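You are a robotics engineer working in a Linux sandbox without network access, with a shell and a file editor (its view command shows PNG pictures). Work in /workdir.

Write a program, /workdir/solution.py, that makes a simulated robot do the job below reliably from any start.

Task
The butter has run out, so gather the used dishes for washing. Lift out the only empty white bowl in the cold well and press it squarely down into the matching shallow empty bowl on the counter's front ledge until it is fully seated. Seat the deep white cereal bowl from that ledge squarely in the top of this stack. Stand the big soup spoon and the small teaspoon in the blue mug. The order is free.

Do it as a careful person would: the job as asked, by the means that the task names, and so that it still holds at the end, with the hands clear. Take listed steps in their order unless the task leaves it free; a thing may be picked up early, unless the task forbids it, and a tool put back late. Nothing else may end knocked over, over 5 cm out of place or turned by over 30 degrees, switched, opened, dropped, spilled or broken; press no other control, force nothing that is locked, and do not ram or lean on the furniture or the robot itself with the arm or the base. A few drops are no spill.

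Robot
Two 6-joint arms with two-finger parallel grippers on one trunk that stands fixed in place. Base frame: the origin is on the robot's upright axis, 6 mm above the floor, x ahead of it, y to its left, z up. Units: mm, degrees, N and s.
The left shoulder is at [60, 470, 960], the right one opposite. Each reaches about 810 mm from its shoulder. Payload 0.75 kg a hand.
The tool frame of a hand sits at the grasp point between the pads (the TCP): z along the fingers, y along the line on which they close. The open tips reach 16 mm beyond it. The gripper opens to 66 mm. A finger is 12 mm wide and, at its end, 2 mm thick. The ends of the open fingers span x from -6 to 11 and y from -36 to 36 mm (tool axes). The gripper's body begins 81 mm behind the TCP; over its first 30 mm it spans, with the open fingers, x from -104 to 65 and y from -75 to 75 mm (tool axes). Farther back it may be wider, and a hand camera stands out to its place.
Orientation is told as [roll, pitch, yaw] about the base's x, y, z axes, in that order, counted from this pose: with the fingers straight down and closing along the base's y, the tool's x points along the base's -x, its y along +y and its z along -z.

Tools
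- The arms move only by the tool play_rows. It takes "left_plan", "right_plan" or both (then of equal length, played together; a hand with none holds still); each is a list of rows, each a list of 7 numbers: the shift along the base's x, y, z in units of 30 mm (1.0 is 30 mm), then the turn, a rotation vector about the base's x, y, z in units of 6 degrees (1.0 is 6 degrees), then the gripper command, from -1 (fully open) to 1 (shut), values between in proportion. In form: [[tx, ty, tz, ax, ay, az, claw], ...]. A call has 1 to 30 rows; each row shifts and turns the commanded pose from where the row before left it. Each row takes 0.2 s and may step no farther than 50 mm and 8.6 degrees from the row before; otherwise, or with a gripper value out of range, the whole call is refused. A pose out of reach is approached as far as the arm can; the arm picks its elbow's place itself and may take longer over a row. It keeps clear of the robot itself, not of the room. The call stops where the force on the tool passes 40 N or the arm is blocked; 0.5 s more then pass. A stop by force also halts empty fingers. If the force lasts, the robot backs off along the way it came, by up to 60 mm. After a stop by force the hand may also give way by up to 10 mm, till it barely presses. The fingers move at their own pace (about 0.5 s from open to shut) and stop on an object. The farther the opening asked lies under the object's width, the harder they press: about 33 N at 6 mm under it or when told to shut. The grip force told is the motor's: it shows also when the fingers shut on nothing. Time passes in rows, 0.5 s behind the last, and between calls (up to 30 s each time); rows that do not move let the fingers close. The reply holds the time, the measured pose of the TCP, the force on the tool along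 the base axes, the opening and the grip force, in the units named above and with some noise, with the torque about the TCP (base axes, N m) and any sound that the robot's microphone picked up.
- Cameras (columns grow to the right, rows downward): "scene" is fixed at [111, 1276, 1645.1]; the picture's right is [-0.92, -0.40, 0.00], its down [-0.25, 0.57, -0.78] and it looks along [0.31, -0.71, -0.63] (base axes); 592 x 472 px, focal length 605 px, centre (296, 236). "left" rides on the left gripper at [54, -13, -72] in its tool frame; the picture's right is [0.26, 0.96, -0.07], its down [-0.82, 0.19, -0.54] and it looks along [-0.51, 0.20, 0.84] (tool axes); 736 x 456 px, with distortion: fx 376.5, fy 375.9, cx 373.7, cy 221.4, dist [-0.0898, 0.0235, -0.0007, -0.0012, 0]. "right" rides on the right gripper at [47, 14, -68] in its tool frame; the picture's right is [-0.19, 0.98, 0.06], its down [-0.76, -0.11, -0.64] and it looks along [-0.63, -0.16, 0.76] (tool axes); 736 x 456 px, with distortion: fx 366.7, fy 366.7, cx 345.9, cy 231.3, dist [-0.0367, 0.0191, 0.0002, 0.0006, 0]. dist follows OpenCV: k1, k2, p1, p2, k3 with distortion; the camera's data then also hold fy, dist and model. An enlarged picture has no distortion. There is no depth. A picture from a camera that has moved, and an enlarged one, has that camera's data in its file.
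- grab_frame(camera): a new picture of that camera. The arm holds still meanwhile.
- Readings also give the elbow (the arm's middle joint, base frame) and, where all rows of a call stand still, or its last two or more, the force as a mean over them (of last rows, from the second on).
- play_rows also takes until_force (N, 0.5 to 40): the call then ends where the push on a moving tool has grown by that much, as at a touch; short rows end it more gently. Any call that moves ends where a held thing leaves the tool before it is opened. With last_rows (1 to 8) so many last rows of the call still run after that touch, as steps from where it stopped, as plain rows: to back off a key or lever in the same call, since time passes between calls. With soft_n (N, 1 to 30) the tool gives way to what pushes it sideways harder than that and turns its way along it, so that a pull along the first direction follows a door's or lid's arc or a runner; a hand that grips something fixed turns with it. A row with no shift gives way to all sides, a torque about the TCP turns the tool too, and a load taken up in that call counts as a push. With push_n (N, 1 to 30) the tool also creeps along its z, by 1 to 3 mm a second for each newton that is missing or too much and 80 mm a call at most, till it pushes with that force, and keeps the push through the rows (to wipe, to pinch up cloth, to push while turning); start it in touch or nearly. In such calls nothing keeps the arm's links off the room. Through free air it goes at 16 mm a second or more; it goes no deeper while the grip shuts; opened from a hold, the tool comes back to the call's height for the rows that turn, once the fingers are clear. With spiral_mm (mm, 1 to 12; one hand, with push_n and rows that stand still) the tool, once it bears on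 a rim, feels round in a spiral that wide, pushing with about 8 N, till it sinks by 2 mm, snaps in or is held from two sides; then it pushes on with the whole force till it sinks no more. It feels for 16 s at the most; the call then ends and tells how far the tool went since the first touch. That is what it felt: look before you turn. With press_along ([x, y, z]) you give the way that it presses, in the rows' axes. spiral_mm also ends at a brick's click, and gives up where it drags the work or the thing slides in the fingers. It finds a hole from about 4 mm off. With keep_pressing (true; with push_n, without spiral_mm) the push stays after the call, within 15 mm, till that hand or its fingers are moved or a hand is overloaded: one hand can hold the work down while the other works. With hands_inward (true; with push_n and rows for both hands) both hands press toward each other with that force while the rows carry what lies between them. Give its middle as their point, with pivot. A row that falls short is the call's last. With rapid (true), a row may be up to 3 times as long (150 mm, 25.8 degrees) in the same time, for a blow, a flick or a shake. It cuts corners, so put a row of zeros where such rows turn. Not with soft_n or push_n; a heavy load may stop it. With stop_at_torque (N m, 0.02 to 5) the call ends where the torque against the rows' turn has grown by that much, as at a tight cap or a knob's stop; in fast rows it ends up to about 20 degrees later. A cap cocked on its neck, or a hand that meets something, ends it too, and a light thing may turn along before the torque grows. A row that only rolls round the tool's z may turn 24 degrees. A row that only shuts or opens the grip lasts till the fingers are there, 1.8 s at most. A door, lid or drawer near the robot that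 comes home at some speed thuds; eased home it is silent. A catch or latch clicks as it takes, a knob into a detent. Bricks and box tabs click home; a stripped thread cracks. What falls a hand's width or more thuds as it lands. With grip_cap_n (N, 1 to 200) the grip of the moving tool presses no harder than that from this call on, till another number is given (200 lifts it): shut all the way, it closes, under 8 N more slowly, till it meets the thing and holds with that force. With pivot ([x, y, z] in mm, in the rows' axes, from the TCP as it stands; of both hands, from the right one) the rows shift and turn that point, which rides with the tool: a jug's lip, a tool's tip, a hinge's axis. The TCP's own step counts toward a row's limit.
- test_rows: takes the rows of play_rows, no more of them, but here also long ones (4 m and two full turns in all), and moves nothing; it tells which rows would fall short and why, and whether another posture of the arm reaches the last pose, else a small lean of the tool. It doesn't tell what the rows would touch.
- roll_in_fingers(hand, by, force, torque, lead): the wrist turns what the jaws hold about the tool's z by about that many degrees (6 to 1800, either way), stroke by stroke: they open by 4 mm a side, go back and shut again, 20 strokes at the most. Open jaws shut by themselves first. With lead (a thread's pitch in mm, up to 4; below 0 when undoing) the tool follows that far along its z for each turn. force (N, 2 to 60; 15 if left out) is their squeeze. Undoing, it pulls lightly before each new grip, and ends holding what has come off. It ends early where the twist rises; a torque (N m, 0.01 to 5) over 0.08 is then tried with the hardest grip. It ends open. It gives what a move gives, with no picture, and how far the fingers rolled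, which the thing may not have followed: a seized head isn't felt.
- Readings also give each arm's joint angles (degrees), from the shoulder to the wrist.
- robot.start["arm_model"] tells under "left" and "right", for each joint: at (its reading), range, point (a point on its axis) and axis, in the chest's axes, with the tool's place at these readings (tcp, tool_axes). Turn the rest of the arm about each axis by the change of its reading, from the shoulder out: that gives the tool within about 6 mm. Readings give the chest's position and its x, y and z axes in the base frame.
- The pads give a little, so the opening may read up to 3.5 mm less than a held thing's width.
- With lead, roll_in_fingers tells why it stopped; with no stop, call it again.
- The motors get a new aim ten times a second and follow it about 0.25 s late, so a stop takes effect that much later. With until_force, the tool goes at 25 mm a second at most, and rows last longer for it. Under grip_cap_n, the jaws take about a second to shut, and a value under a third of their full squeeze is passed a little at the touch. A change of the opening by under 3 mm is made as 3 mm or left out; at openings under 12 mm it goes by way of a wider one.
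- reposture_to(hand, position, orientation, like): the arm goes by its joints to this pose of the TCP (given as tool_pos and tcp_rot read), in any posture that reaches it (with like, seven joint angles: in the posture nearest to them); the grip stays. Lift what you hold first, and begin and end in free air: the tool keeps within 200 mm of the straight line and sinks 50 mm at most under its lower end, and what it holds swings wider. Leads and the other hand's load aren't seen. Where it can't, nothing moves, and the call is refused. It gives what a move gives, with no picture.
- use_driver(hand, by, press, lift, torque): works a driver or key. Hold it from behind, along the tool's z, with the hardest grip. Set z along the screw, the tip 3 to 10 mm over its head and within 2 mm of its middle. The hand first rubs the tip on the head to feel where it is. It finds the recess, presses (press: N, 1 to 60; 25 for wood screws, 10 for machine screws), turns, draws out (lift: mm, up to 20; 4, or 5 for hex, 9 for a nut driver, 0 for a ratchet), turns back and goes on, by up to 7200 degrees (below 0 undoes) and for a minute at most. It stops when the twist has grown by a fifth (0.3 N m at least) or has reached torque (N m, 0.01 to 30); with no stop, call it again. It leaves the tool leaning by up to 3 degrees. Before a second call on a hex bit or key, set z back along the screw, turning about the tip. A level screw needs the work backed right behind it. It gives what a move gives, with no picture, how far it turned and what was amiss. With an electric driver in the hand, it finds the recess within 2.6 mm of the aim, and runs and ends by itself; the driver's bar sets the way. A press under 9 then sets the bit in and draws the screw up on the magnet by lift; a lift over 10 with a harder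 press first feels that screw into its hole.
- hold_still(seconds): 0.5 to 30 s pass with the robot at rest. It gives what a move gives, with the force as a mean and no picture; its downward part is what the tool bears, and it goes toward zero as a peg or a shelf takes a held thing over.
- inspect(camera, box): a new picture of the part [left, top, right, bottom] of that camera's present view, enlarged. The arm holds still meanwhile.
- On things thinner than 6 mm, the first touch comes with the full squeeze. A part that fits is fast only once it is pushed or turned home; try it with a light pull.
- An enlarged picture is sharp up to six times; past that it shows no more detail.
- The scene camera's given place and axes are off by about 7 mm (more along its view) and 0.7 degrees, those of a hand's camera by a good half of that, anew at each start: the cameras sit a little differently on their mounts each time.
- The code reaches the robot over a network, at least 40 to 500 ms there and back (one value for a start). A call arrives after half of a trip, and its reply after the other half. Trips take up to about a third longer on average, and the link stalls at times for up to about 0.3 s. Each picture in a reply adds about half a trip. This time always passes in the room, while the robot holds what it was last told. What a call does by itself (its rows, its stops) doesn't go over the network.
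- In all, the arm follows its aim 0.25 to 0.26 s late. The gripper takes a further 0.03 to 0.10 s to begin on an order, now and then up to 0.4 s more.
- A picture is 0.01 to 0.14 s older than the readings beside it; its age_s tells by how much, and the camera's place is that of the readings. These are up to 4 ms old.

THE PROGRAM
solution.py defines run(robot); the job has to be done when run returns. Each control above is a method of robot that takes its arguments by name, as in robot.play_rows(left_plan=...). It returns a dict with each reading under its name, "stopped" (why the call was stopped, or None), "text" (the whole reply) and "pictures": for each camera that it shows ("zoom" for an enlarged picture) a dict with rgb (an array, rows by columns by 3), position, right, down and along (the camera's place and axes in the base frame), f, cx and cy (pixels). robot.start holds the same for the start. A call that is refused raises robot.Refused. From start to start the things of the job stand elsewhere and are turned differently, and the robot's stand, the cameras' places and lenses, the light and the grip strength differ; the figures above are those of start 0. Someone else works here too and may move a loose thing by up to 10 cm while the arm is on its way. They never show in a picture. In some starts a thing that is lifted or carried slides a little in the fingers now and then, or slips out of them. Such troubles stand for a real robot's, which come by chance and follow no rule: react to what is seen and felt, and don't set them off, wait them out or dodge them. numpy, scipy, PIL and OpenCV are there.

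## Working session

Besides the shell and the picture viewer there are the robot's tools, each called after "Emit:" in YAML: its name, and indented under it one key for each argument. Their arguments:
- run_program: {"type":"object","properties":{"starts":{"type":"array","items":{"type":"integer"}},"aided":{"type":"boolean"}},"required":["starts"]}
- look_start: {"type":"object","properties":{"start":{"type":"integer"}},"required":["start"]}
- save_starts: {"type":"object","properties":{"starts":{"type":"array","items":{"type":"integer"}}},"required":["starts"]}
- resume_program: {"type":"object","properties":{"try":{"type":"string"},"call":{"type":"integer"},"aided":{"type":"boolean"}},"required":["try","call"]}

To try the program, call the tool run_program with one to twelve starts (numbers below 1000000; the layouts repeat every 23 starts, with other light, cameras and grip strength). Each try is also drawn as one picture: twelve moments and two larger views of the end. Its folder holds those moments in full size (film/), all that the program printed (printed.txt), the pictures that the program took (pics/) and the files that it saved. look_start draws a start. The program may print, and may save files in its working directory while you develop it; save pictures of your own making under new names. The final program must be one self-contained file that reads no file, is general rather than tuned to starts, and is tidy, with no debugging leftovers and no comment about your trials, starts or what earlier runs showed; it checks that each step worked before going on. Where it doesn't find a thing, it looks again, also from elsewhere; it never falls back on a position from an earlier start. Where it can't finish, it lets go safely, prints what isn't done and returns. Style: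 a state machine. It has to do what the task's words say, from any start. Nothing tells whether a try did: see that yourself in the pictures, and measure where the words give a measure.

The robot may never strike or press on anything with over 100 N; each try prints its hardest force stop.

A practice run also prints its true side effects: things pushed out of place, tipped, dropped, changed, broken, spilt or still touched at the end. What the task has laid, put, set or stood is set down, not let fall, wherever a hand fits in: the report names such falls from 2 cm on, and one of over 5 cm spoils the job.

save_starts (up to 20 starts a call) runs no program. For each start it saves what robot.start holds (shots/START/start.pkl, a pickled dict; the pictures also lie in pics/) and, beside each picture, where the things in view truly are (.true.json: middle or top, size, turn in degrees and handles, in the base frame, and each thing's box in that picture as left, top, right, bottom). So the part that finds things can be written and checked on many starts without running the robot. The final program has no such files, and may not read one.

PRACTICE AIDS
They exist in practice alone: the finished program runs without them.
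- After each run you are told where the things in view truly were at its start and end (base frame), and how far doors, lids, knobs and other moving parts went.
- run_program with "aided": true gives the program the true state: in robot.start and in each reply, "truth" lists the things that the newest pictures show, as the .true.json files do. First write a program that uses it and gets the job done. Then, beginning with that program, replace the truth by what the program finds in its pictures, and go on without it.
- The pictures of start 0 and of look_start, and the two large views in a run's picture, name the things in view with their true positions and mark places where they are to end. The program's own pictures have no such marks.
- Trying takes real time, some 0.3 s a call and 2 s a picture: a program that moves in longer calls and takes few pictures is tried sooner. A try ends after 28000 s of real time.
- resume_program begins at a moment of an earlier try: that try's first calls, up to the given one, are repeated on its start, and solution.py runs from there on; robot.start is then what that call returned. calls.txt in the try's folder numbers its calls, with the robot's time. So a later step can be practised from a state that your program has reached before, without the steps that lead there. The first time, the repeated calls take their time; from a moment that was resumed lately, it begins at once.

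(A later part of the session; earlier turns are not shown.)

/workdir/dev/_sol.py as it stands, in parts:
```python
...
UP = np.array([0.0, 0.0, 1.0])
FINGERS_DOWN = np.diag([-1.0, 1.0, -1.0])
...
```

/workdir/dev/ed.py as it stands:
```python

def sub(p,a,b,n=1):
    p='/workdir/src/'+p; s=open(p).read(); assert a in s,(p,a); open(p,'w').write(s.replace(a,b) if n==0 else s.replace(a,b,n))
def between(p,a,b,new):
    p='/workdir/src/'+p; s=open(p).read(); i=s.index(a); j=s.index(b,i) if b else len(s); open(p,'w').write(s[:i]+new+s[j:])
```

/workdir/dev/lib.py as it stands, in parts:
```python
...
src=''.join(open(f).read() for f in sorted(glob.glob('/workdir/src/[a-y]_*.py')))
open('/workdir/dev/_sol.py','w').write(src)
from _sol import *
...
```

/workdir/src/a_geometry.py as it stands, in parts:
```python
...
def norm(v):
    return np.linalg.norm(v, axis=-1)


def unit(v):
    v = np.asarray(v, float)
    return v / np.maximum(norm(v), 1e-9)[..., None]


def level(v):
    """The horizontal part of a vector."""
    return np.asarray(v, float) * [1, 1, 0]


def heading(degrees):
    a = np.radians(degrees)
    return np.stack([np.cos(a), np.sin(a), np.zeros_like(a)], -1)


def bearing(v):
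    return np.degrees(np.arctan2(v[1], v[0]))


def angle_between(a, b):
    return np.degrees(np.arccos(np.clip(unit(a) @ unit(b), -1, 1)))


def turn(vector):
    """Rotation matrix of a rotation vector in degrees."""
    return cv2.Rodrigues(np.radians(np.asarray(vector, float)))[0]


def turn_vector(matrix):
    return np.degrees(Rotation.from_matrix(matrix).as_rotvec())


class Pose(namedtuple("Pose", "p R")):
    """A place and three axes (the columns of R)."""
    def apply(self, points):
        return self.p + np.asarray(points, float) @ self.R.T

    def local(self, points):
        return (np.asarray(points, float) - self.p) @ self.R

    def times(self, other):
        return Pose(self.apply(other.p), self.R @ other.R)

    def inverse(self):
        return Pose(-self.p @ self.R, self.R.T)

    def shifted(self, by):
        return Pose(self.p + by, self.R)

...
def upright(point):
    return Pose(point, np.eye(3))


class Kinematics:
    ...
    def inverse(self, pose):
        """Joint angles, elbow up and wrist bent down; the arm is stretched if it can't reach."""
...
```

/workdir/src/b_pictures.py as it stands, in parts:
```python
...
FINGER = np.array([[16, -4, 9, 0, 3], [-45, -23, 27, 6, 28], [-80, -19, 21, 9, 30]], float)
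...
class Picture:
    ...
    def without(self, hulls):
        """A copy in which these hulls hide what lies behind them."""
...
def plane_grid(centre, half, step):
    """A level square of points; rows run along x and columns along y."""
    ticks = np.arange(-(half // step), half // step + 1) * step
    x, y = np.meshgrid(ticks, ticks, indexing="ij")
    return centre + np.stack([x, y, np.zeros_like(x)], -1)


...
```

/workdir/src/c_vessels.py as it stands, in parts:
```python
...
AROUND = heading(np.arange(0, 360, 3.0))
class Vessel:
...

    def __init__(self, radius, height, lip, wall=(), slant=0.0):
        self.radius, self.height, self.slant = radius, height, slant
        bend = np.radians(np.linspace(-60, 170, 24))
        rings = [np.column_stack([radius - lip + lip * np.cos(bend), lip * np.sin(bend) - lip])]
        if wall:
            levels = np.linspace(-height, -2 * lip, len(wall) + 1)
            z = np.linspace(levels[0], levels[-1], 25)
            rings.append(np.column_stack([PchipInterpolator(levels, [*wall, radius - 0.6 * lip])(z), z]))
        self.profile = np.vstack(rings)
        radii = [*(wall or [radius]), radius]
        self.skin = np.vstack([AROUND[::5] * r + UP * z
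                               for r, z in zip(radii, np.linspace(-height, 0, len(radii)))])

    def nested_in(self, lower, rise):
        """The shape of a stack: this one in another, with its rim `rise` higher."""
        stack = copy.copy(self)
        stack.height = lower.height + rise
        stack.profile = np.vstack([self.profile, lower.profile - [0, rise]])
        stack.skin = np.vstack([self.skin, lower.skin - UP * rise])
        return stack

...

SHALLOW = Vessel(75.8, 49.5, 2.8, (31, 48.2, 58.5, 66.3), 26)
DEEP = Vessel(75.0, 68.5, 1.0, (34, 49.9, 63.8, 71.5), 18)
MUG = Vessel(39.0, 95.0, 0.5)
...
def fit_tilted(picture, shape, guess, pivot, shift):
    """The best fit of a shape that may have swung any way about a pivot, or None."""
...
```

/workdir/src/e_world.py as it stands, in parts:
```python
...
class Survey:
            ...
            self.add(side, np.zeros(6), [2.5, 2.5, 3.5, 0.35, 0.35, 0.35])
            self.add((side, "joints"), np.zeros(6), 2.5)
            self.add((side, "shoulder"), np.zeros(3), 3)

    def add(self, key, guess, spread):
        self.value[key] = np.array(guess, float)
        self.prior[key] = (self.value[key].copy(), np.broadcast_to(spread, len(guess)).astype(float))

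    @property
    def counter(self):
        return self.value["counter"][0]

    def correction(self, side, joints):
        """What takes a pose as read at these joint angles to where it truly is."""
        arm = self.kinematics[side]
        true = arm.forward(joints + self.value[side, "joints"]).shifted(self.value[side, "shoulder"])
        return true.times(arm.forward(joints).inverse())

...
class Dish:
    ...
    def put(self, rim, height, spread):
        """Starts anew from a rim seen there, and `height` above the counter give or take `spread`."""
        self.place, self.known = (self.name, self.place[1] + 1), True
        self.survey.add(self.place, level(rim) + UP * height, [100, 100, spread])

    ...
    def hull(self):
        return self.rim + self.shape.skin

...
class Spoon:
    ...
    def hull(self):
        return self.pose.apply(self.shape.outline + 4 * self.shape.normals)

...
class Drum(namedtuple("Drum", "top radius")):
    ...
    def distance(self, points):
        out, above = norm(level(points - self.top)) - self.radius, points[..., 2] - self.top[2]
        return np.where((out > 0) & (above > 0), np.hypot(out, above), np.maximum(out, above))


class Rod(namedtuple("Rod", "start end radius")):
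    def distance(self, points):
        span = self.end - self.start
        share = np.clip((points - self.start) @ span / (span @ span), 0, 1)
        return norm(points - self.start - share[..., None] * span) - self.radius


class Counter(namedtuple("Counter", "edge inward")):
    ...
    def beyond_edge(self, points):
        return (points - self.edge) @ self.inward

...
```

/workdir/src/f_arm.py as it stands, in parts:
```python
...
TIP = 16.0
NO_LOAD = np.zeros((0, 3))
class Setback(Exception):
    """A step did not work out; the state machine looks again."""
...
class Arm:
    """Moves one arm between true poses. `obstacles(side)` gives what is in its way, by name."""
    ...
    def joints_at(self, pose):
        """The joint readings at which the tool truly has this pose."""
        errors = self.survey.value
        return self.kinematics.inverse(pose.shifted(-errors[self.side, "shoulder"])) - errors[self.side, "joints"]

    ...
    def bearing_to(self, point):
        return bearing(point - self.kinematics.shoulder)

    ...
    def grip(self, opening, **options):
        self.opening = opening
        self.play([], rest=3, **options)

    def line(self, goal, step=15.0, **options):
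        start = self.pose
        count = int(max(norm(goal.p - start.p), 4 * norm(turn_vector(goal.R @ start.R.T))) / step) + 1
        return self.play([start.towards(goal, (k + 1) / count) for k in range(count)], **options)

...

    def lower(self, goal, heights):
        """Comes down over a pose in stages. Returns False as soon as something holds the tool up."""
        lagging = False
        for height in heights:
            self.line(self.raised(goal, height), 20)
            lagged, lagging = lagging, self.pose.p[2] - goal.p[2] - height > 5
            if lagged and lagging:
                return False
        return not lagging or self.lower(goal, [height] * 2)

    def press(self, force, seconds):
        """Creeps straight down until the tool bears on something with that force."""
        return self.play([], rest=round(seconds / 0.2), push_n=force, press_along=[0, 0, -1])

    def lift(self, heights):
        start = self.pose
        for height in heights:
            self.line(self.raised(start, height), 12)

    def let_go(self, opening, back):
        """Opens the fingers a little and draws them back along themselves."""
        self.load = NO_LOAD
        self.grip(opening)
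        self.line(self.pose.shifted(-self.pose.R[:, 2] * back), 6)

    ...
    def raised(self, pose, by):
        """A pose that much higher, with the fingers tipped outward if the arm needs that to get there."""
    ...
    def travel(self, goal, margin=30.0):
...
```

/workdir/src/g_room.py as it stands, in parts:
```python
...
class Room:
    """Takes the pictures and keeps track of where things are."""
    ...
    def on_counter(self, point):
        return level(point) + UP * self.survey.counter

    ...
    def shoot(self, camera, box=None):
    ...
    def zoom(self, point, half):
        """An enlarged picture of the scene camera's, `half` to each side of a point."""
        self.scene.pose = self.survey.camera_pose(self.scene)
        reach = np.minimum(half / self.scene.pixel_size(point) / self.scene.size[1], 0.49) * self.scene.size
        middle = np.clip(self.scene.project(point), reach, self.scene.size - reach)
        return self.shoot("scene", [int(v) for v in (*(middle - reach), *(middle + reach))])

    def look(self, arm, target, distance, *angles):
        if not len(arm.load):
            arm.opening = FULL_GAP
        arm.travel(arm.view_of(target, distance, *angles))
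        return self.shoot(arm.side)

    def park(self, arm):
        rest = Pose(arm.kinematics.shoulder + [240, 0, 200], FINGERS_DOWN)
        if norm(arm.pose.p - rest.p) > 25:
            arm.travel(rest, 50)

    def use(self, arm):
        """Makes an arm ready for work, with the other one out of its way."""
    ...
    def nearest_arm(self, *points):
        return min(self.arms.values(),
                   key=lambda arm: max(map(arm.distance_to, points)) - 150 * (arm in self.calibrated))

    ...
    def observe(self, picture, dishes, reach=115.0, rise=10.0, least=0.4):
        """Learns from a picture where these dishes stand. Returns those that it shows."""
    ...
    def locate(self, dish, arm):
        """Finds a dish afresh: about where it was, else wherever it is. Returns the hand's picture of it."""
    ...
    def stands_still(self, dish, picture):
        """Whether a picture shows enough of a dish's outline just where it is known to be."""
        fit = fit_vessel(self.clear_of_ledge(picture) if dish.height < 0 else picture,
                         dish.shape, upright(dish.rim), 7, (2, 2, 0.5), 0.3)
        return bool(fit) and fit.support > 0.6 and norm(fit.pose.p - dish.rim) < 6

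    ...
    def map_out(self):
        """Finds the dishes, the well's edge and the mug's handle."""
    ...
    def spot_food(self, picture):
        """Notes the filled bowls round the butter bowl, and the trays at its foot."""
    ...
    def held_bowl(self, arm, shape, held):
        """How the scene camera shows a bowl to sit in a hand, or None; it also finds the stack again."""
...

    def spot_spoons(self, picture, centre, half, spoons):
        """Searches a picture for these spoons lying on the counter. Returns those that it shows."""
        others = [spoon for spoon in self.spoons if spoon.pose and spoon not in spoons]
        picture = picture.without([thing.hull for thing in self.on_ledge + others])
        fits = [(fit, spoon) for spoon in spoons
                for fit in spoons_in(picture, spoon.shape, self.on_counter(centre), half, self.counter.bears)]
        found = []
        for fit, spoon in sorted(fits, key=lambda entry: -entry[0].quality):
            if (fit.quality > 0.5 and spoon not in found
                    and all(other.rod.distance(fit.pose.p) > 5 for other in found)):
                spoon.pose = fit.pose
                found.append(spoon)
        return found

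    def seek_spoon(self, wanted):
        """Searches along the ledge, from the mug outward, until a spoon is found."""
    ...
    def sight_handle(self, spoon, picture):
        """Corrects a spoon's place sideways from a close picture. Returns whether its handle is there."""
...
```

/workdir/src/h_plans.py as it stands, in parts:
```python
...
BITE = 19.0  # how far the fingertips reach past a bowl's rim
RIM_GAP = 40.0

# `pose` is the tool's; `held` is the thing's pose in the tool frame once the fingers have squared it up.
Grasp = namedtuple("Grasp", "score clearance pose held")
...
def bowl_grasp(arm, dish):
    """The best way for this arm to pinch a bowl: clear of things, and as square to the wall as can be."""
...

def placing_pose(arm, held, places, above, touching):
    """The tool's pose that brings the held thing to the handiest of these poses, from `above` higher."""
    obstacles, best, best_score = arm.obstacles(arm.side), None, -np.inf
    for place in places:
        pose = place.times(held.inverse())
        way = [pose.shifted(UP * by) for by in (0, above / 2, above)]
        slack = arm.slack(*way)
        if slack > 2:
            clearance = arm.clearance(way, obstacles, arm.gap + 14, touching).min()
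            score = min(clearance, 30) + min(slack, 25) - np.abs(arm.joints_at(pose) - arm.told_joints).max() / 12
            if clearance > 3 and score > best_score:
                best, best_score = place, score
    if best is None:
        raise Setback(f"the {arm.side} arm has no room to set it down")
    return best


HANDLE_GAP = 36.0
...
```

```bash
cd /workdir && python - <<'EOF'
import sys; sys.path.insert(0,'/workdir/dev')
from ed import *
between('f_arm.py','    def lower(self','    def press(','''    def lower(self, goal, heights):
        """Comes down over a pose in stages. Returns False as soon as something holds the tool up."""
        for height in heights:
            for _ in range(2):
                self.line(self.raised(goal, height), 20)
                if self.pose.p[2] - goal.p[2] < 1.1 * height + 5:
                    break
            else:
                return False
        return True

''')
sub('e_world.py','''    @property
    def height(self):''','''    def stand_on_counter(self):
        self.survey.add(self.place, level(self.rim) + UP * self.shape.height, [100, 100, 0.7])

    @property
    def height(self):''')
between('h_plans.py','def placing_pose',None,'''def handiest(arm, held, places, above, touching, least=3.0):
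    """Of these poses for a held thing, the best to come down to from `above` higher, with its score."""
    obstacles, best = arm.obstacles(arm.side), (-np.inf, None)
    for place in places:
        pose = place.times(held.inverse())
        way = [pose.shifted(UP * by) for by in (0, above / 2, above)]
        slack = arm.slack(*way)
        clearance = arm.clearance(way, obstacles, 20, touching).min() if slack > least else 0
        score = min(clearance, 30) + min(slack, 25) - np.abs(arm.joints_at(pose) - arm.told_joints).max() / 15
        if clearance > least and score > best[0]:
            best = (score, place)
    return best


def placing_pose(arm, held, places, above, touching):
    place = handiest(arm, held, places, above, touching)[1]
    if not place:
        raise Setback(f"the {arm.side} arm has no room there")
    return place


def all_round(point):
    return [Pose(point, turn([0, 0, yaw])) for yaw in range(0, 360, 10)]


def handle_pinch(shape, flip, pitch, roll=0.0, share=HANDLE_SHARE):
    """The tool's pose in a lying spoon's frame: tips on the counter, fingers pitched towards the head."""
    fingers, closing = turn([roll, 0, 0]) @ turn([0, -pitch, 0]) @ -UP, turn([roll, 0, 0]) @ [0, flip, 0]
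    R = np.column_stack([np.cross(closing, fingers), closing, fingers])
    heel = [FINGER[0, 2] if flip * pitch > 0 else FINGER[0, 1], 0, TIP]
    return Pose(np.array([(share - 0.5) * shape.length, 0, 0]) - R @ heel, R)


def standing_poses(shape, mug, aside=np.zeros(3)):
    """Poses of a spoon on the mug's floor, `aside` from its middle, with its back leaning towards the wall."""
    poses = []
    for way in AROUND[::4]:
        lean = np.degrees(np.arctan2(MUG_BORE - 6 - aside @ way - shape.tip[2], MUG_DEPTH))
        R = turn([0, 0, bearing(-way)]) @ turn([0, 90 - lean, 0])
        poses.append(Pose(mug.rim - UP * MUG_DEPTH + aside - R @ shape.tip, R))
    return poses


def standing_pinches(arm, shape, mug):
    """The pinches with which an arm can stand a spoon in the mug, each with its merit."""
    pinches = []
    for flip, pitch in itertools.product((1, -1), (34, 28, 20, 10, 1)):
        pinch = handle_pinch(shape, flip, pitch)
        score, place = handiest(arm, pinch.inverse(), standing_poses(shape, mug), OVER_MUG, [mug.name], 13)
        if place:
            pinches.append((pinch, score / 2 - abs(pitch - 26) / 3))
    return pinches


def shifting_pinches(shape):
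    """The pinches that are good enough to lay a spoon elsewhere, each with its merit."""
    return [(handle_pinch(shape, flip, pitch, roll, share), -abs(roll) / 2 - abs(pitch) / 8)
            for flip, pitch, roll, share in itertools.product(
                (1, -1), range(-39, 42, 10), (0, -10, 10, -20, 20), (0.55, 0.42, 0.3))]


def spoon_grasp(arm, pose, pinches, obstacles, least):
    """The best of these pinches for a spoon lying in this pose that keeps `least` from things, or None."""
    grasps = []
    for pinch, merit in pinches:
        tool = pose.times(pinch)
        slack = arm.slack(tool)
        if slack > 4:
            clearance = arm.clearance([tool, arm.raised(tool, 45)], obstacles, HANDLE_GAP, ["counter"]).min()
            if clearance > least:
                grasps.append(Grasp(merit + min(clearance, 30) + min(slack, 12), clearance, tool, pinch.inverse()))
    return max(grasps, key=lambda grasp: grasp.score, default=None)


def free_spots(room, spoon):
    """Yields poses in which a spoon would lie clear of all else on the ledge, the nearest first."""
    things = [thing for name, thing in room.things().items() if name != spoon.name]
    spots = [Pose(point, turn([0, 0, yaw]) @ spoon.pose.R) for yaw in range(-150, 181, 30)
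             for point in plane_grid(room.on_counter(room.mug.rim), 320, 40).reshape(-1, 3)]
    for spot in sorted(spots, key=lambda s: norm(s.p - spoon.pose.p) + angle_between(s.R[:, 0], spoon.pose.R[:, 0])):
        outline = spot.apply(spoon.shape.outline[::4])
        depth = -room.counter.beyond_edge(outline)
        if (30 < depth.min() and depth.max() < room.counter.LEDGE_DEPTH - 30
                and all(thing.distance(outline).min() > 30 for thing in things)):
            yield spot


def spoon_plan(room, spoon, arms):
    """Which of these arms takes a spoon and how, and where it lays it if it can't go to the mug at once."""
    obstacles = {arm: {name: thing for name, thing in room.obstacles(side).items() if name != spoon.name}
                 for side, arm in room.arms.items()}
    pinches = {arm: standing_pinches(arm, spoon.shape, room.mug) for arm in obstacles}

    def ranked(grasps):
        return sorted(((arm, grasp) for arm, grasp in zip(arms, grasps) if grasp),
                      key=lambda pair: -pair[1].score - 12 * (pair[0] in room.calibrated))

    for arm, grasp in ranked(spoon_grasp(arm, spoon.pose, pinches[arm], obstacles[arm], 12) for arm in arms):
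        return arm, grasp, None
    rough = shifting_pinches(spoon.shape)
    for arm, grasp in ranked(spoon_grasp(arm, spoon.pose, rough, obstacles[arm], 2) for arm in arms):
        for spot in free_spots(room, spoon):
            if (spoon_grasp(arm, spot, [(grasp.held.inverse(), 0)], obstacles[arm], 15)
                    and any(all(spoon_grasp(taker, spot.shifted(off), pinches[taker], obstacles[taker], 15)
                                for off in 15 * AROUND[::30]) for taker in {arm, *room.calibrated})):
                return arm, grasp, spot
    raise Setback(f"the {spoon.name} can't be taken where it lies")


''')
sub('h_plans.py','RIM_GAP = 40.0\n','''RIM_GAP, HANDLE_GAP = 40.0, 34.0
HANDLE_SHARE = 0.29  # where a spoon is pinched, as a share of its length from the handle's end
MUG_DEPTH, MUG_BORE = 88.0, 35.0
OVER_MUG = MUG_DEPTH + 22
''')
EOF
cat > src/i_job.py <<'EOF'
# ------------------------------------------------------------------ the job

class Job:
    """The state machine. Each state is a method that returns the next one."""

    MOST_SETBACKS = 6

    def __init__(self, robot):
        self.room = room = Room(robot)
        self.troubles = (Setback, robot.Refused)
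        self.todo = {room: self.look_round, room.butter: self.find_bowl, room.cereal: self.find_bowl,
                     **{spoon: self.find_spoon for spoon in room.spoons}}
        self.setbacks = dict.fromkeys(self.todo, 0)
        self.item = self.arm = self.grasp = self.held = self.place = None

    def run(self):
        state = self.choose
        while state:
            try:
                state = state()
            except self.troubles as trouble:
                print(f"Setback: {trouble}")
                state = self.recover

    def choose(self):
        for item, state in self.todo.items():
            waits_for = [self.room] + [self.room.butter] * (item is self.room.cereal)
            if (self.setbacks[item] < self.MOST_SETBACKS
                    and not any(other in self.todo for other in waits_for if other is not item)):
                self.item = item
                return state
        return self.finish

    def done(self):
        del self.todo[self.item]
        return self.choose

    def look_round(self):
        self.room.map_out()
        return self.done

    def find_bowl(self):
        room, bowl = self.room, self.item
        self.arm = arm = room.use(room.nearest_arm(bowl.rim, room.stack.rim))
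        picture = room.locate(bowl, arm)
        if bowl.height < 0:
            room.spot_food(picture)
        self.grasp = bowl_grasp(arm, bowl)
        if self.grasp.clearance < -5:
            raise Setback(f"the {bowl.name} can't be reached")
        return self.take_bowl

    def take_bowl(self):
        room, arm, bowl, grasp = self.room, self.arm, self.item, self.grasp
        arm.opening = RIM_GAP
        arm.travel(arm.raised(grasp.pose, 150), 20)
        if not arm.lower(grasp.pose, (110, 75, 45)):
            raise Setback(f"the way down to the {bowl.name} is blocked")
        if not (room.stands_still(bowl, room.shoot(arm.side)) or room.stands_still(bowl, room.zoom(bowl.rim, 130))):
            raise Setback(f"the {bowl.name} is not where it was")
        if not arm.lower(grasp.pose, (20, 6, 0)):
            raise Setback(f"the fingers don't get over the {bowl.name}'s rim")
        self.held = grasp.held.shifted(arm.pose.local(grasp.pose.p) * [1, 0, 1])
        arm.grip(0)
        arm.load, bowl.known = self.held.apply(bowl.shape.skin), False
        arm.lift((25, 60, 120, 190) if bowl.height < 0 else (25, 50))
        return self.carry_bowl

    def carry_bowl(self):
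        room, arm, bowl = self.room, self.arm, self.item
        for _ in range(4):
            seat = room.stack.rim + UP * bowl.shape.nesting
            self.place = placing_pose(arm, self.held, all_round(seat), 80, [room.stack.name, "counter"])
            tool = self.place.times(self.held.inverse())
            arm.travel(tool.shifted(UP * 80), 20)
            arm.lower(tool, (60,))
            held, seen = room.held_bowl(arm, bowl.shape, self.held)
            if held:
                self.held, arm.load = held, held.apply(bowl.shape.skin)
            if norm(level(room.stack.rim - seat)) < 15:
                return self.nest_bowl
        raise Setback(f"the {room.stack.name} doesn't stand still")

    def nest_bowl(self):
        room, arm, bowl = self.room, self.arm, self.item
        seat = room.stack.rim + UP * bowl.shape.nesting
        tool = Pose(seat, self.place.R).times(self.held.inverse()).shifted(UP * max(16 - bowl.shape.nesting, 1))
        if not arm.lower(tool, (45, 30, 18, 10)):
            raise Setback(f"the {bowl.name} doesn't go into the stack")
        arm.lower(tool, (4, 0))
        room.add_to_stack(bowl)
        self.todo[bowl] = self.square_bowl
        arm.let_go(14, 50)
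        arm.lift((50,))
        return self.square_bowl

    def square_bowl(self):
        """Presses the high side of a bowl that sits askew."""
        room = self.room
        for _ in range(4):
            pose = room.top_of_stack(self.arm)
            if angle_between(pose.R[:, 2], UP) < 3.5:
                return self.press_bowl
            high = unit(np.cross(np.cross(pose.R[:, 2], UP), pose.R[:, 2]))
            self.press_on(pose.p + high * (room.stack.shape.radius - 3), 6)
        raise Setback(f"the {self.item.name} stays askew")

    def press_bowl(self):
        room, bowl = self.room, self.item
        floor = bowl.rim - UP * bowl.shape.depth
        if abs(self.press_on(floor, 18) - floor[2]) > 8:
            raise Setback(f"the {bowl.name} is not felt at the depth of its seat")
        if angle_between(room.top_of_stack(self.arm).R[:, 2], UP) > 3.5:
            raise Setback(f"the {bowl.name} sits askew")
        return self.done

    def press_on(self, point, force):
        """Presses on a point of the stack with shut fingers. Returns the height at which they bore on it."""
        room, arm = self.room, self.arm
        tips = Pose(np.array([2.5, 0, TIP]), FINGERS_DOWN)
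        lean = arm.raised(Pose(point, turn([0, 0, arm.bearing_to(point)]) @ FINGERS_DOWN), 110).R
        lean = turn(np.degrees(np.cross(-UP, lean[:, 2])) * 1.3)
        places = [Pose(point, lean @ place.R) for place in all_round(point)]
        tool = placing_pose(arm, tips, places, 60, [room.stack.name, "counter"]).times(tips.inverse())
        clear = room.stack.rim[2] - point[2] + 45
        arm.opening = 0
        arm.travel(arm.raised(tool, clear), 20)
        arm.lower(tool, (25, 12))
        arm.press(force, 3)
        height = arm.pose.times(tips).p[2]
        arm.lift((30, clear))
        return height

    def find_spoon(self):
        room, spoon = self.room, self.item
        if not spoon.pose:
            room.seek_spoon(spoon)
        for other in room.spoons:
            if not other.pose and not self.setbacks[spoon]:
                room.seek_spoon(other)
        self.arm = arm = room.use(spoon_plan(room, spoon, list(room.arms.values()))[0])
        picture = room.look(arm, spoon.pose.p, 260)
        room.observe(picture, room.on_ledge)
        if not any(room.spot_spoons(picture, spoon.pose.p, half, [spoon]) for half in (25, 130)):
            spoon.pose = None
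            raise Setback(f"the {spoon.name} is not where it was")
        _, self.grasp, self.place = spoon_plan(room, spoon, [arm])
        return self.take_spoon

    def take_spoon(self):
        room, arm, spoon, self.held = self.room, self.arm, self.item, self.grasp.held
        arm.opening = HANDLE_GAP
        arm.travel(arm.raised(self.grasp.pose, 110), 20)
        if not arm.lower(self.grasp.pose, (75, 45)):
            raise Setback(f"the way down to the {spoon.name} is blocked")
        if not room.sight_handle(spoon, room.shoot(arm.side)):
            raise Setback(f"the {spoon.name} is not where it was")
        arm.lower(spoon.pose.times(self.held.inverse()), (25, 12, 6))
        arm.press(3, 1.6)
        arm.grip(0)
        arm.load, spoon.pose = self.held.apply(spoon.shape.outline[::3]), None
        arm.lift((20, 45))
        return self.shift_spoon if self.place else self.carry_spoon

    def shift_spoon(self):
        self.set_down(self.place.times(self.held.inverse()))
        self.item.pose = self.place
        self.setbacks[self.item] += 0.5
        return self.choose

    def set_down(self, tool):
        arm = self.arm
        arm.travel(arm.raised(tool, 45), 20)
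        arm.lower(tool, (25, 12, 6))
        arm.press(3, 1.6)
        arm.let_go(arm.gap + 16, 40)

    def carry_spoon(self):
        room, arm, spoon, mug = self.room, self.arm, self.item, self.room.mug
        inside = [other for other in room.spoons if other.in_mug]
        aside = sum((8 * unit(level(other.pose.R[:, 0])) for other in inside), np.zeros(3))
        touching = [mug.name, "counter", *(other.name for other in inside)]
        for _ in range(4):
            rim = mug.rim
            self.place = placing_pose(arm, self.held, standing_poses(spoon.shape, mug, aside), OVER_MUG, touching)
            tool = self.place.times(self.held.inverse())
            arm.travel(arm.raised(tool, OVER_MUG + 20), 20)
            arm.lower(tool, (OVER_MUG,))
            room.observe(room.zoom(rim + UP * 40, 170), [mug])
            self.place = self.place.shifted(mug.rim - rim)
            if norm(mug.rim - rim) < 10:
                return self.stand_spoon
        raise Setback("the mug doesn't stand still")

    def stand_spoon(self):
        arm, spoon = self.arm, self.item
        tool = self.place.times(self.held.inverse())
        if not arm.lower(tool, (MUG_DEPTH + 8, 75, 50, 25, 12)):
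            raise Setback(f"the {spoon.name} doesn't go into the mug")
        arm.lower(tool, (4, 0))
        spoon.pose, spoon.in_mug = self.place, True
        self.todo[spoon] = self.check_spoon
        arm.let_go(arm.gap + 16, 60)
        arm.lift((50,))
        return self.check_spoon

    def check_spoon(self):
        self.room.look(self.arm, self.room.mug.rim, 260)
        return self.done

    def recover(self):
        """Puts back what is still held and gets the hand clear."""
        self.setbacks[self.item] += 1
        arm = self.arm
        if arm:
            with contextlib.suppress(*self.troubles):
                if len(arm.load):
                    self.set_down(self.grasp.pose)
            with contextlib.suppress(*self.troubles):
                arm.load = NO_LOAD
                arm.lift((60,))
        return self.choose

    def finish(self):
        for arm in self.room.arms.values():
            with contextlib.suppress(*self.troubles):
                self.room.park(arm)
        left = [item.name for item in self.todo if item is not self.room]
        print("Not done: " + ", ".join(left) if left else "All done.")


def run(robot):
    Job(robot).run()
EOF
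cp src/z_dev.py dev/z_dev_009.py
cat > src/z_dev.py <<'EOF'


import pickle, time, traceback
np.set_printoptions(precision=1, suppress=True, linewidth=220)
def log(*a):
    with open('log.txt','a') as f: print(*a,file=f)
TN={'shallow bowl':'spare bowl','blue mug':'mug'}
class Dev: T={}; fresh={}; calls=0; job=None; n=0; t=0
def note_truth(r):
    Dev.fresh={}
    for t in r.get('truth') or []:
        if 'centre' in t and 'size' in t:
            if t['name']=='mug' and t['size'][2]!=95: continue
            if t['name']=='mug' and 'spare bowl' in Dev.T and norm(np.subtract(t['centre'],Dev.T['spare bowl']['centre']))>480: continue
            old=Dev.T.get(t['name']); Dev.T[t['name']]=Dev.fresh[t['name']]=t
            if old and t['name'] in ('mug','spare bowl','butter bowl','cereal bowl','teaspoon','soup spoon') and (norm(np.subtract(t['centre'],old['centre']))>1.9 or abs(t['tilt']-old['tilt'])>1):
                log('  TRUE',t['name'],t['centre'],'moved',np.subtract(t['centre'],old['centre']),'yaw',t['yaw'],'tilt',t['tilt'],'z',t['foot_top_z'])
def rim_of(n):
    t=Dev.T[n]; f=np.array([*t['centre'][:2],t['foot_top_z'][1]])
    if n=='mug': f-=18.4*heading(t['yaw'])
    return f
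class Spy:
    def __init__(s,robot): s.r=robot; s.start=robot.start; s.Refused=robot.Refused; note_truth(robot.start); note_truth(robot.start)
    def __getattr__(s,k):
        def f(**kw):
            r=getattr(s.r,k)(**kw); Dev.calls+=1; Dev.t=r.get('time',Dev.t)
            if r.get('pictures'): note_truth(r)
            for l in r.get('text','').split('\n'):
                if 'sound' in l or 'heard' in l: log('  SOUND',l[:200])
            return r
        return f
_play=Arm.play
def play(self,poses,rest=0,**o):
    r='SLIP'
    try:
        r=_play(self,poses,rest,**o); return r
    finally: log('     play',Dev.calls,self.side[0],len(poses),o or '','at',self.pose.p,'err',(self.pose.p-poses[-1].p) if len(poses) else '',turn_vector(self.pose.R@poses[-1].R.T) if len(poses) else '','F',self.force,'gap',self.gap,r or '')
Arm.play=play
def wrap(cls,name,after):
    f=getattr(cls,name)
    def g(self,*a,**k):
        r=f(self,*a,**k); after(self,r,*a); return r
    setattr(cls,name,g)
def keep(pic,tag,**extra):
    d=dict(pic.__dict__); d.update(pose=tuple(pic.pose),told=tuple(pic.told),tool=pic.tool and tuple(pic.tool),rgb=pic.rgb.astype(np.uint8),tone=None,free=pic.free.astype(np.uint8))
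    j=Dev.job; room=j.room
    pickle.dump(dict(pic=d,T=dict(Dev.T),tool=j.arm and tuple(j.arm.pose),held=j.held and tuple(j.held),item=getattr(j.item,'name',''),rims={x.name:x.rim for x in room.known},counter=room.counter and tuple(room.counter),handle=room.handle,spoons={s.name:(tuple(s.pose),s.in_mug) for s in room.spoons if s.pose},**extra),open(f'k{Dev.calls:03d}_{tag}.pkl','wb'))
def held_err(tag):
    j=Dev.job; n=getattr(j.item,'name','')
    if n in Dev.fresh and j.arm and len(j.arm.load):
        P=j.arm.pose.times(j.held); t=Dev.fresh[n]; c=P.apply([0,0,t['size'][2]/2*(1 if 'spoon' in n else -1)])
        log('  HELD',tag,n,'err',c-t['centre'],'in tool',(c-t['centre'])@j.arm.pose.R,'tilt',round(angle_between(P.R[:,2],UP),1),t['tilt'])
def shot(self,pic,*a): keep(pic,Dev.state+'_'+pic.camera[0]); held_err('pic')
wrap(Room,'shoot',shot)
wrap(Room,'sight',lambda s,f,dish,pic,*a: f and log('    sight',pic.camera,dish.name,f'{f.support:.2f} {f.seen:.2f}',f.pose.p-dish.rim,turn_vector(f.pose.R)[:2]))
wrap(Room,'stands_still',lambda s,r,dish,pic: log('  still',pic.camera,r))
wrap(Room,'spot_food',lambda s,r,pic: log('  food',[(d.top-s.butter.rim)@np.array([s.counter.inward,s.counter.along]).T for d in s.others.values()],'wall',round(s.counter.beyond_edge(s.butter.rim))))
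def spoon_err(sp):
    if sp.name not in Dev.T or not sp.pose: return ''
    t=Dev.T[sp.name]; return f"{sp.name} err {-sp.pose.local(t['centre'])+[0,0,t['size'][2]/2]} yaw {(bearing(sp.pose.R[:,0])-t['yaw']+180)%360-180:.1f}"
wrap(Room,'spot_spoons',lambda s,r,*a: log('  spoons',*[spoon_err(x) or x.name for x in r]))
wrap(Room,'sight_handle',lambda s,r,sp,pic: log('  handle',r,spoon_err(sp)))
_si=spoons_in
def spoons_in(*a):
    r=_si(*a); log('    quality',a[1].length,[round(float(f.quality),2) for f in r]); return r
def report(room):
    log('  ERR',*[f'{d.name[:4]}{d.place[1]} {d.rim-rim_of(TN.get(d.name,d.name))}' for d in room.known if TN.get(d.name,d.name) in Dev.T],'counter',round(room.survey.counter,1))
def state_logger(name):
    f=getattr(Job,name)
    def g(self):
        Dev.state=name; log('STATE',name,getattr(self.item,'name',''),'call',Dev.calls,'t',Dev.t,'cpu',round(time.process_time()))
        try: r=f(self)
        except Exception as e:
            log('SETBACK',repr(e)); raise
        if name in ('look_round','find_bowl','find_spoon','carry_bowl','carry_spoon'): report(self.room); held_err('end')
        if name.startswith('find') and self.grasp:
            g_=self.grasp; log('  GRASP',self.arm.side,f'{g_.score:.0f} clear {g_.clearance:.0f}',g_.pose.p,'fingers',g_.held.R[2],'q',self.arm.joints_at(g_.pose),'turns',turn_vector(g_.pose.times(g_.held).R)[:2],'relay',self.place.p if name=='find_spoon' and self.place else None)
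        return r
    setattr(Job,name,g)
for n in list(vars(Job)):
    if n.endswith(('_bowl','_spoon','_round')) or n in ('recover','finish'): state_logger(n)
def run(robot):
    Dev.job=Job(Spy(robot))
    if SKIP_BOWLS: del Dev.job.todo[Dev.job.room.butter],Dev.job.todo[Dev.job.room.cereal]
    Dev.job.run()
SKIP_BOWLS=True
EOF
python - <<'EOF'
import sys; sys.path.insert(0,'/workdir/dev')
from ed import *
sub('c_vessels.py','''    def __init__(self, radius, height, lip, wall=(), slant=0.0):
        self.radius, self.height, self.slant = radius, height, slant
''','''    def __init__(self, radius, height, lip, wall=(), slant=0.0, nesting=0.0):
        self.radius, self.height, self.depth = radius, height, height - 6
        self.slant = slant  # of the wall just under the rim
        self.nesting = nesting  # how far its rim stands over that of a shallow bowl in which it is seated
''')
sub('c_vessels.py','''    def nested_in(self, lower, rise):
        """The shape of a stack: this one in another, with its rim `rise` higher."""
        stack = copy.copy(self)
        stack.height = lower.height + rise
        stack.profile = np.vstack([self.profile, lower.profile - [0, rise]])
        stack.skin = np.vstack([self.skin, lower.skin - UP * rise])''','''    def nested_in(self, lower):
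        """The shape of the stack that it makes when seated in another."""
        stack = copy.copy(self)
        stack.height = lower.height + self.nesting
        stack.profile = np.vstack([self.profile, lower.profile - [0, self.nesting]])
        stack.skin = np.vstack([self.skin, lower.skin - UP * self.nesting])''')
sub('c_vessels.py','66.3), 26)','66.3), 26, 8)'); sub('c_vessels.py','71.5), 18)','71.5), 18, 25)')
sub('g_room.py','''    def spot_spoons(self''','''    def add_to_stack(self, bowl):
        bowl.shape = bowl.shape.nested_in(self.stack.shape)
        bowl.put(self.stack.rim, bowl.shape.height, 2)
        self.stack.known, self.stack = False, bowl

    def top_of_stack(self, arm):
        """The pose of the stack's top bowl, from the far half of its rim, where no other rim is beside it."""
        bowl = self.stack
        for by_hand in (False, True):
            picture = self.look(arm, bowl.rim, 300, 0, 40) if by_hand else self.zoom(bowl.rim, 130)
            self.observe(picture, [bowl])
            near = bowl.hull[bowl.shape.skin @ unit(level(picture.pose.p - bowl.rim)) > 10]
            fit = fit_tilted(picture.without([near]), bowl.shape, upright(bowl.rim), bowl.rim + UP * 25, (10, 10, 3))
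            if fit and fit.seen > 0.4:
                return fit.pose
        self.locate(bowl, arm)
        raise Setback(f"it can't be seen how the {bowl.name} sits")

    def spot_spoons(self''')
EOF
./build.sh
```

```text
1762 solution.py
```

Emit:
run_program:
  starts: [19,6,20]
  aided: true

```text
start 19: the program ran to its end; ended at 171 s after 71 calls; force stops 0; side effects: none; picture: runs/010_start19/film.png
truly, at the start (base frame, mm): butter bowl middle [690.0, 643.0, 797.0], turned -87.0 degrees; spare bowl top [518.0, 607.0, 912.0], turned -78.0 degrees; cereal bowl middle [508.0, 803.0, 940.0], turned -88.0 degrees; butter bowl top [690.0, 643.0, 778.0], turned -87.0 degrees; soup spoon middle [341.0, 442.0, 916.0], turned -92.0 degrees; teaspoon middle [452.0, 169.0, 913.0], turned -78.0 degrees; mug middle [503.0, 425.0, 954.0], turned 172.0 degrees; tumbler middle [506.0, -586.0, 949.0], turned -93.0 degrees; fridge switch middle [311.0, 415.0, 799.0], turned to 10.0 degrees (shut -10.0, open 10.0); fridge thermostat middle [299.0, 330.0, 796.0], turned to -25.0 degrees (shut -75.0, open 75.0); spare bowl middle [518.0, 607.0, 931.0], turned -78.0 degrees; tumbler middle [501.0, -696.0, 949.0], turned -93.0 degrees; mug middle [604.0, -431.0, 954.0], turned -113.0 degrees; lid middle [459.0, -876.0, 1111.0], turned to -0.0 degrees (shut 0.0, open 82.0); foil lid middle [642.0, 458.0, 834.0], its own corners [[613.0, 455.0, 836.0], [650.0, 429.0, 843.0], [671.0, 460.0, 832.0], [635.0, 484.0, 826.0]], 100% lying open; orange juice paddle middle [693.0, -666.0, 1081.0], turned to -0.0 degrees (shut 0.0, open 22.0)
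truly, at the end (base frame, mm): butter bowl middle [690.0, 643.0, 797.0], turned -87.0 degrees; spare bowl top [518.0, 607.0, 912.0], turned -78.0 degrees; cereal bowl middle [508.0, 803.0, 940.0], turned -88.0 degrees; butter bowl top [690.0, 643.0, 778.0], turned -87.0 degrees; soup spoon middle [341.0, 442.0, 916.0], turned -92.0 degrees; mug top [521.0, 422.0, 913.0], turned 172.0 degrees; teaspoon middle [544.0, 431.0, 979.0], turned -159.0 degrees; mug middle [503.0, 425.0, 954.0], turned 172.0 degrees; tumbler middle [506.0, -586.0, 949.0], turned -93.0 degrees; spare bowl middle [518.0, 607.0, 931.0], turned -78.0 degrees; tumbler middle [501.0, -696.0, 949.0], turned -93.0 degrees; mug middle [604.0, -431.0, 954.0], turned -113.0 degrees; lid middle [459.0, -876.0, 1111.0], turned to -0.0 degrees (shut 0.0, open 82.0); orange juice paddle middle [693.0, -666.0, 1081.0], turned to -0.0 degrees (shut 0.0, open 22.0)
truly, parts that move: fridge switch turns from -10 (shut) to 10 (open) degrees: 10 at the start, 10 to 10 on the way, 10 at the end; fridge thermostat turns from -75 (shut) to 75 (open) degrees: -25 at the start, -25 to -25 on the way, -25 at the end; lid turns from 0 (shut) to 82 (open) degrees: -0 at the start, -0 to -0 on the way, -0 at the end; orange juice paddle turns from 0 (shut) to 22 (open) degrees: -0 at the start, -0 to -0 on the way, -0 at the end; kitchen scale tare button slides from 0 (shut) to 2 (open) mm: -0 at the start, -0 to -0 on the way, -0 at the end
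Setback: the teaspoon is not where it was
Setback: the soup spoon can't be taken where it lies
Setback: the soup spoon can't be taken where it lies
Setback: the soup spoon can't be taken where it lies
Setback: the soup spoon can't be taken where it lies
Setback: the soup spoon can't be taken where it lies
Setback: the soup spoon can't be taken where it lies
Not done: soup spoon

start 6: the program ran to its end; ended at 132 s after 60 calls; force stops 0; side effects: none; picture: runs/010_start6/film.png
truly, at the start (base frame, mm): butter bowl middle [630.0, -377.0, 781.0], turned -93.0 degrees; spare bowl top [450.0, -391.0, 896.0], turned 177.0 degrees; cereal bowl middle [454.0, -211.0, 924.0], turned 170.0 degrees; butter bowl top [630.0, -377.0, 762.0], turned -93.0 degrees; soup spoon middle [299.0, -456.0, 899.0], turned 79.0 degrees; mug top [412.0, -619.0, 897.0], turned -40.0 degrees; teaspoon middle [378.0, -808.0, 897.0], turned 0.0 degrees; side plate middle [396.0, 255.0, 931.0], turned -127.0 degrees; spare bowl middle [450.0, -391.0, 915.0], turned 177.0 degrees; side plate middle [397.0, 255.0, 925.0], turned -132.0 degrees; side plate middle [396.0, 255.0, 919.0], turned -120.0 degrees; side plate middle [397.0, 255.0, 912.0], turned -120.0 degrees; side plate middle [397.0, 255.0, 906.0], turned -126.0 degrees; side plate middle [396.0, 255.0, 900.0], turned -140.0 degrees; mug middle [426.0, -630.0, 938.0], turned -40.0 degrees
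truly, at the end (base frame, mm): butter bowl middle [630.0, -377.0, 781.0], turned -93.0 degrees; spare bowl top [450.0, -391.0, 896.0], turned 177.0 degrees; cereal bowl middle [454.0, -211.0, 924.0], turned 170.0 degrees; butter bowl top [630.0, -377.0, 762.0], turned -93.0 degrees; soup spoon middle [299.0, -456.0, 899.0], turned 79.0 degrees; mug top [412.0, -619.0, 897.0], turned -40.0 degrees; teaspoon middle [406.0, -643.0, 963.0], turned 78.0 degrees; spare bowl middle [450.0, -391.0, 915.0], turned 177.0 degrees; mug middle [426.0, -630.0, 938.0], turned -40.0 degrees; side plate middle [396.0, 255.0, 931.0], turned -127.0 degrees; side plate middle [397.0, 255.0, 925.0], turned -132.0 degrees; side plate middle [396.0, 255.0, 919.0], turned -120.0 degrees; side plate middle [397.0, 255.0, 912.0], turned -120.0 degrees; side plate middle [397.0, 255.0, 906.0], turned -126.0 degrees; side plate middle [396.0, 255.0, 900.0], turned -140.0 degrees; foil lid middle [569.0, -567.0, 818.0], its own corners [[540.0, -569.0, 819.0], [576.0, -596.0, 827.0], [598.0, -565.0, 816.0], [562.0, -540.0, 810.0]], 100% lying open
truly, parts that move: cold well thermostat turns from -75 (shut) to 75 (open) degrees: -25 at the start, -25 to -25 on the way, -25 at the end; fridge thermostat turns from -75 (shut) to 75 (open) degrees: -25 at the start, -25 to -25 on the way, -25 at the end; kitchen scale tare button slides from 0 (shut) to 2 (open) mm: -0 at the start, -0 to -0 on the way, -0 at the end
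Setback: the soup spoon can't be taken where it lies
Setback: the soup spoon can't be taken where it lies
Setback: the soup spoon can't be taken where it lies
Setback: the soup spoon can't be taken where it lies
Setback: the soup spoon can't be taken where it lies
Setback: the soup spoon can't be taken where it lies
Not done: soup spoon

start 20: the program ran to its end; ended at 247 s after 101 calls; force stops 1, the hardest at 40 N; side effects: none; picture: runs/010_start20/film.png
truly, at the start (base frame, mm): butter bowl middle [608.0, 589.0, 799.0], turned -89.0 degrees; spare bowl top [404.0, 543.0, 914.0], turned -87.0 degrees; cereal bowl middle [410.0, 727.0, 942.0], turned 173.0 degrees; butter bowl top [608.0, 589.0, 780.0], turned -89.0 degrees; soup spoon middle [319.0, 357.0, 917.0], turned 73.0 degrees; teaspoon middle [339.0, 189.0, 915.0], turned -95.0 degrees; spare bowl middle [404.0, 543.0, 933.0], turned -87.0 degrees; mug middle [436.0, 314.0, 955.0], turned -108.0 degrees; foil lid middle [572.0, 394.0, 835.0], its own corners [[544.0, 387.0, 837.0], [584.0, 366.0, 844.0], [600.0, 400.0, 834.0], [561.0, 419.0, 827.0]], 100% lying open; foil lid middle [588.0, 437.0, 839.0], its own corners [[564.0, 434.0, 824.0], [581.0, 419.0, 864.0], [613.0, 441.0, 855.0], [595.0, 454.0, 817.0]], 64% lying open; foil lid middle [585.0, 467.0, 833.0], its own corners [[563.0, 485.0, 827.0], [572.0, 440.0, 824.0], [607.0, 450.0, 840.0], [596.0, 492.0, 842.0]], 100% lying open; cream cheese portion middle [592.0, 431.0, 835.0], turned -38.0 degrees; cream cheese portion middle [588.0, 468.0, 826.0], turned -76.0 degrees; tumbler middle [574.0, -659.0, 957.0], turned -85.0 degrees; foil lid middle [601.0, 399.0, 836.0], its own corners [[592.0, 383.0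, 858.0], [612.0, 423.0, 852.0], [611.0, 415.0, 814.0], [591.0, 377.0, 821.0]], 21% lying open; foil lid middle [592.0, 429.0, 819.0], its own corners [[564.0, 421.0, 819.0], [603.0, 405.0, 836.0], [620.0, 437.0, 820.0], [582.0, 451.0, 804.0]], 100% lying open
truly, at the end (base frame, mm): butter bowl middle [608.0, 589.0, 799.0], turned -89.0 degrees; spare bowl top [404.0, 543.0, 914.0], turned -87.0 degrees; cereal bowl middle [410.0, 727.0, 942.0], turned 173.0 degrees; butter bowl top [608.0, 589.0, 780.0], turned -89.0 degrees; soup spoon middle [441.0, 296.0, 997.0], turned 88.0 degrees; mug top [442.0, 331.0, 915.0], turned -108.0 degrees; teaspoon middle [339.0, 189.0, 915.0], turned -95.0 degrees; spare bowl middle [404.0, 543.0, 933.0], turned -87.0 degrees; mug middle [436.0, 314.0, 955.0], turned -108.0 degrees; tumbler middle [574.0, -659.0, 957.0], turned -85.0 degrees; mug middle [651.0, -492.0, 955.0], turned -105.0 degrees; foil lid middle [572.0, 394.0, 835.0], its own corners [[544.0, 387.0, 837.0], [584.0, 366.0, 844.0], [600.0, 400.0, 834.0], [561.0, 419.0, 827.0]], 100% lying open; foil lid middle [588.0, 437.0, 839.0], its own corners [[564.0, 434.0, 824.0], [581.0, 419.0, 864.0], [613.0, 441.0, 855.0], [595.0, 454.0, 817.0]], 64% lying open; foil lid middle [585.0, 467.0, 833.0], its own corners [[563.0, 485.0, 827.0], [572.0, 440.0, 824.0], [607.0, 450.0, 840.0], [596.0, 492.0, 842.0]], 100% lying open; cream cheese portion middle [592.0, 431.0, 835.0], turned -38.0 degrees; cream cheese portion middle [588.0, 468.0, 826.0], turned -76.0 degrees
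truly, parts that move: fridge thermostat turns from -75 (shut) to 75 (open) degrees: -25 at the start, -25 to -25 on the way, -25 at the end
Setback: the teaspoon is not where it was
Setback: the teaspoon is not where it was
Setback: the teaspoon is not where it was
Setback: the teaspoon is not where it was
Setback: the teaspoon is not where it was
Setback: the teaspoon is not where it was
Setback: the soup spoon is not where it was
Not done: teaspoon
```

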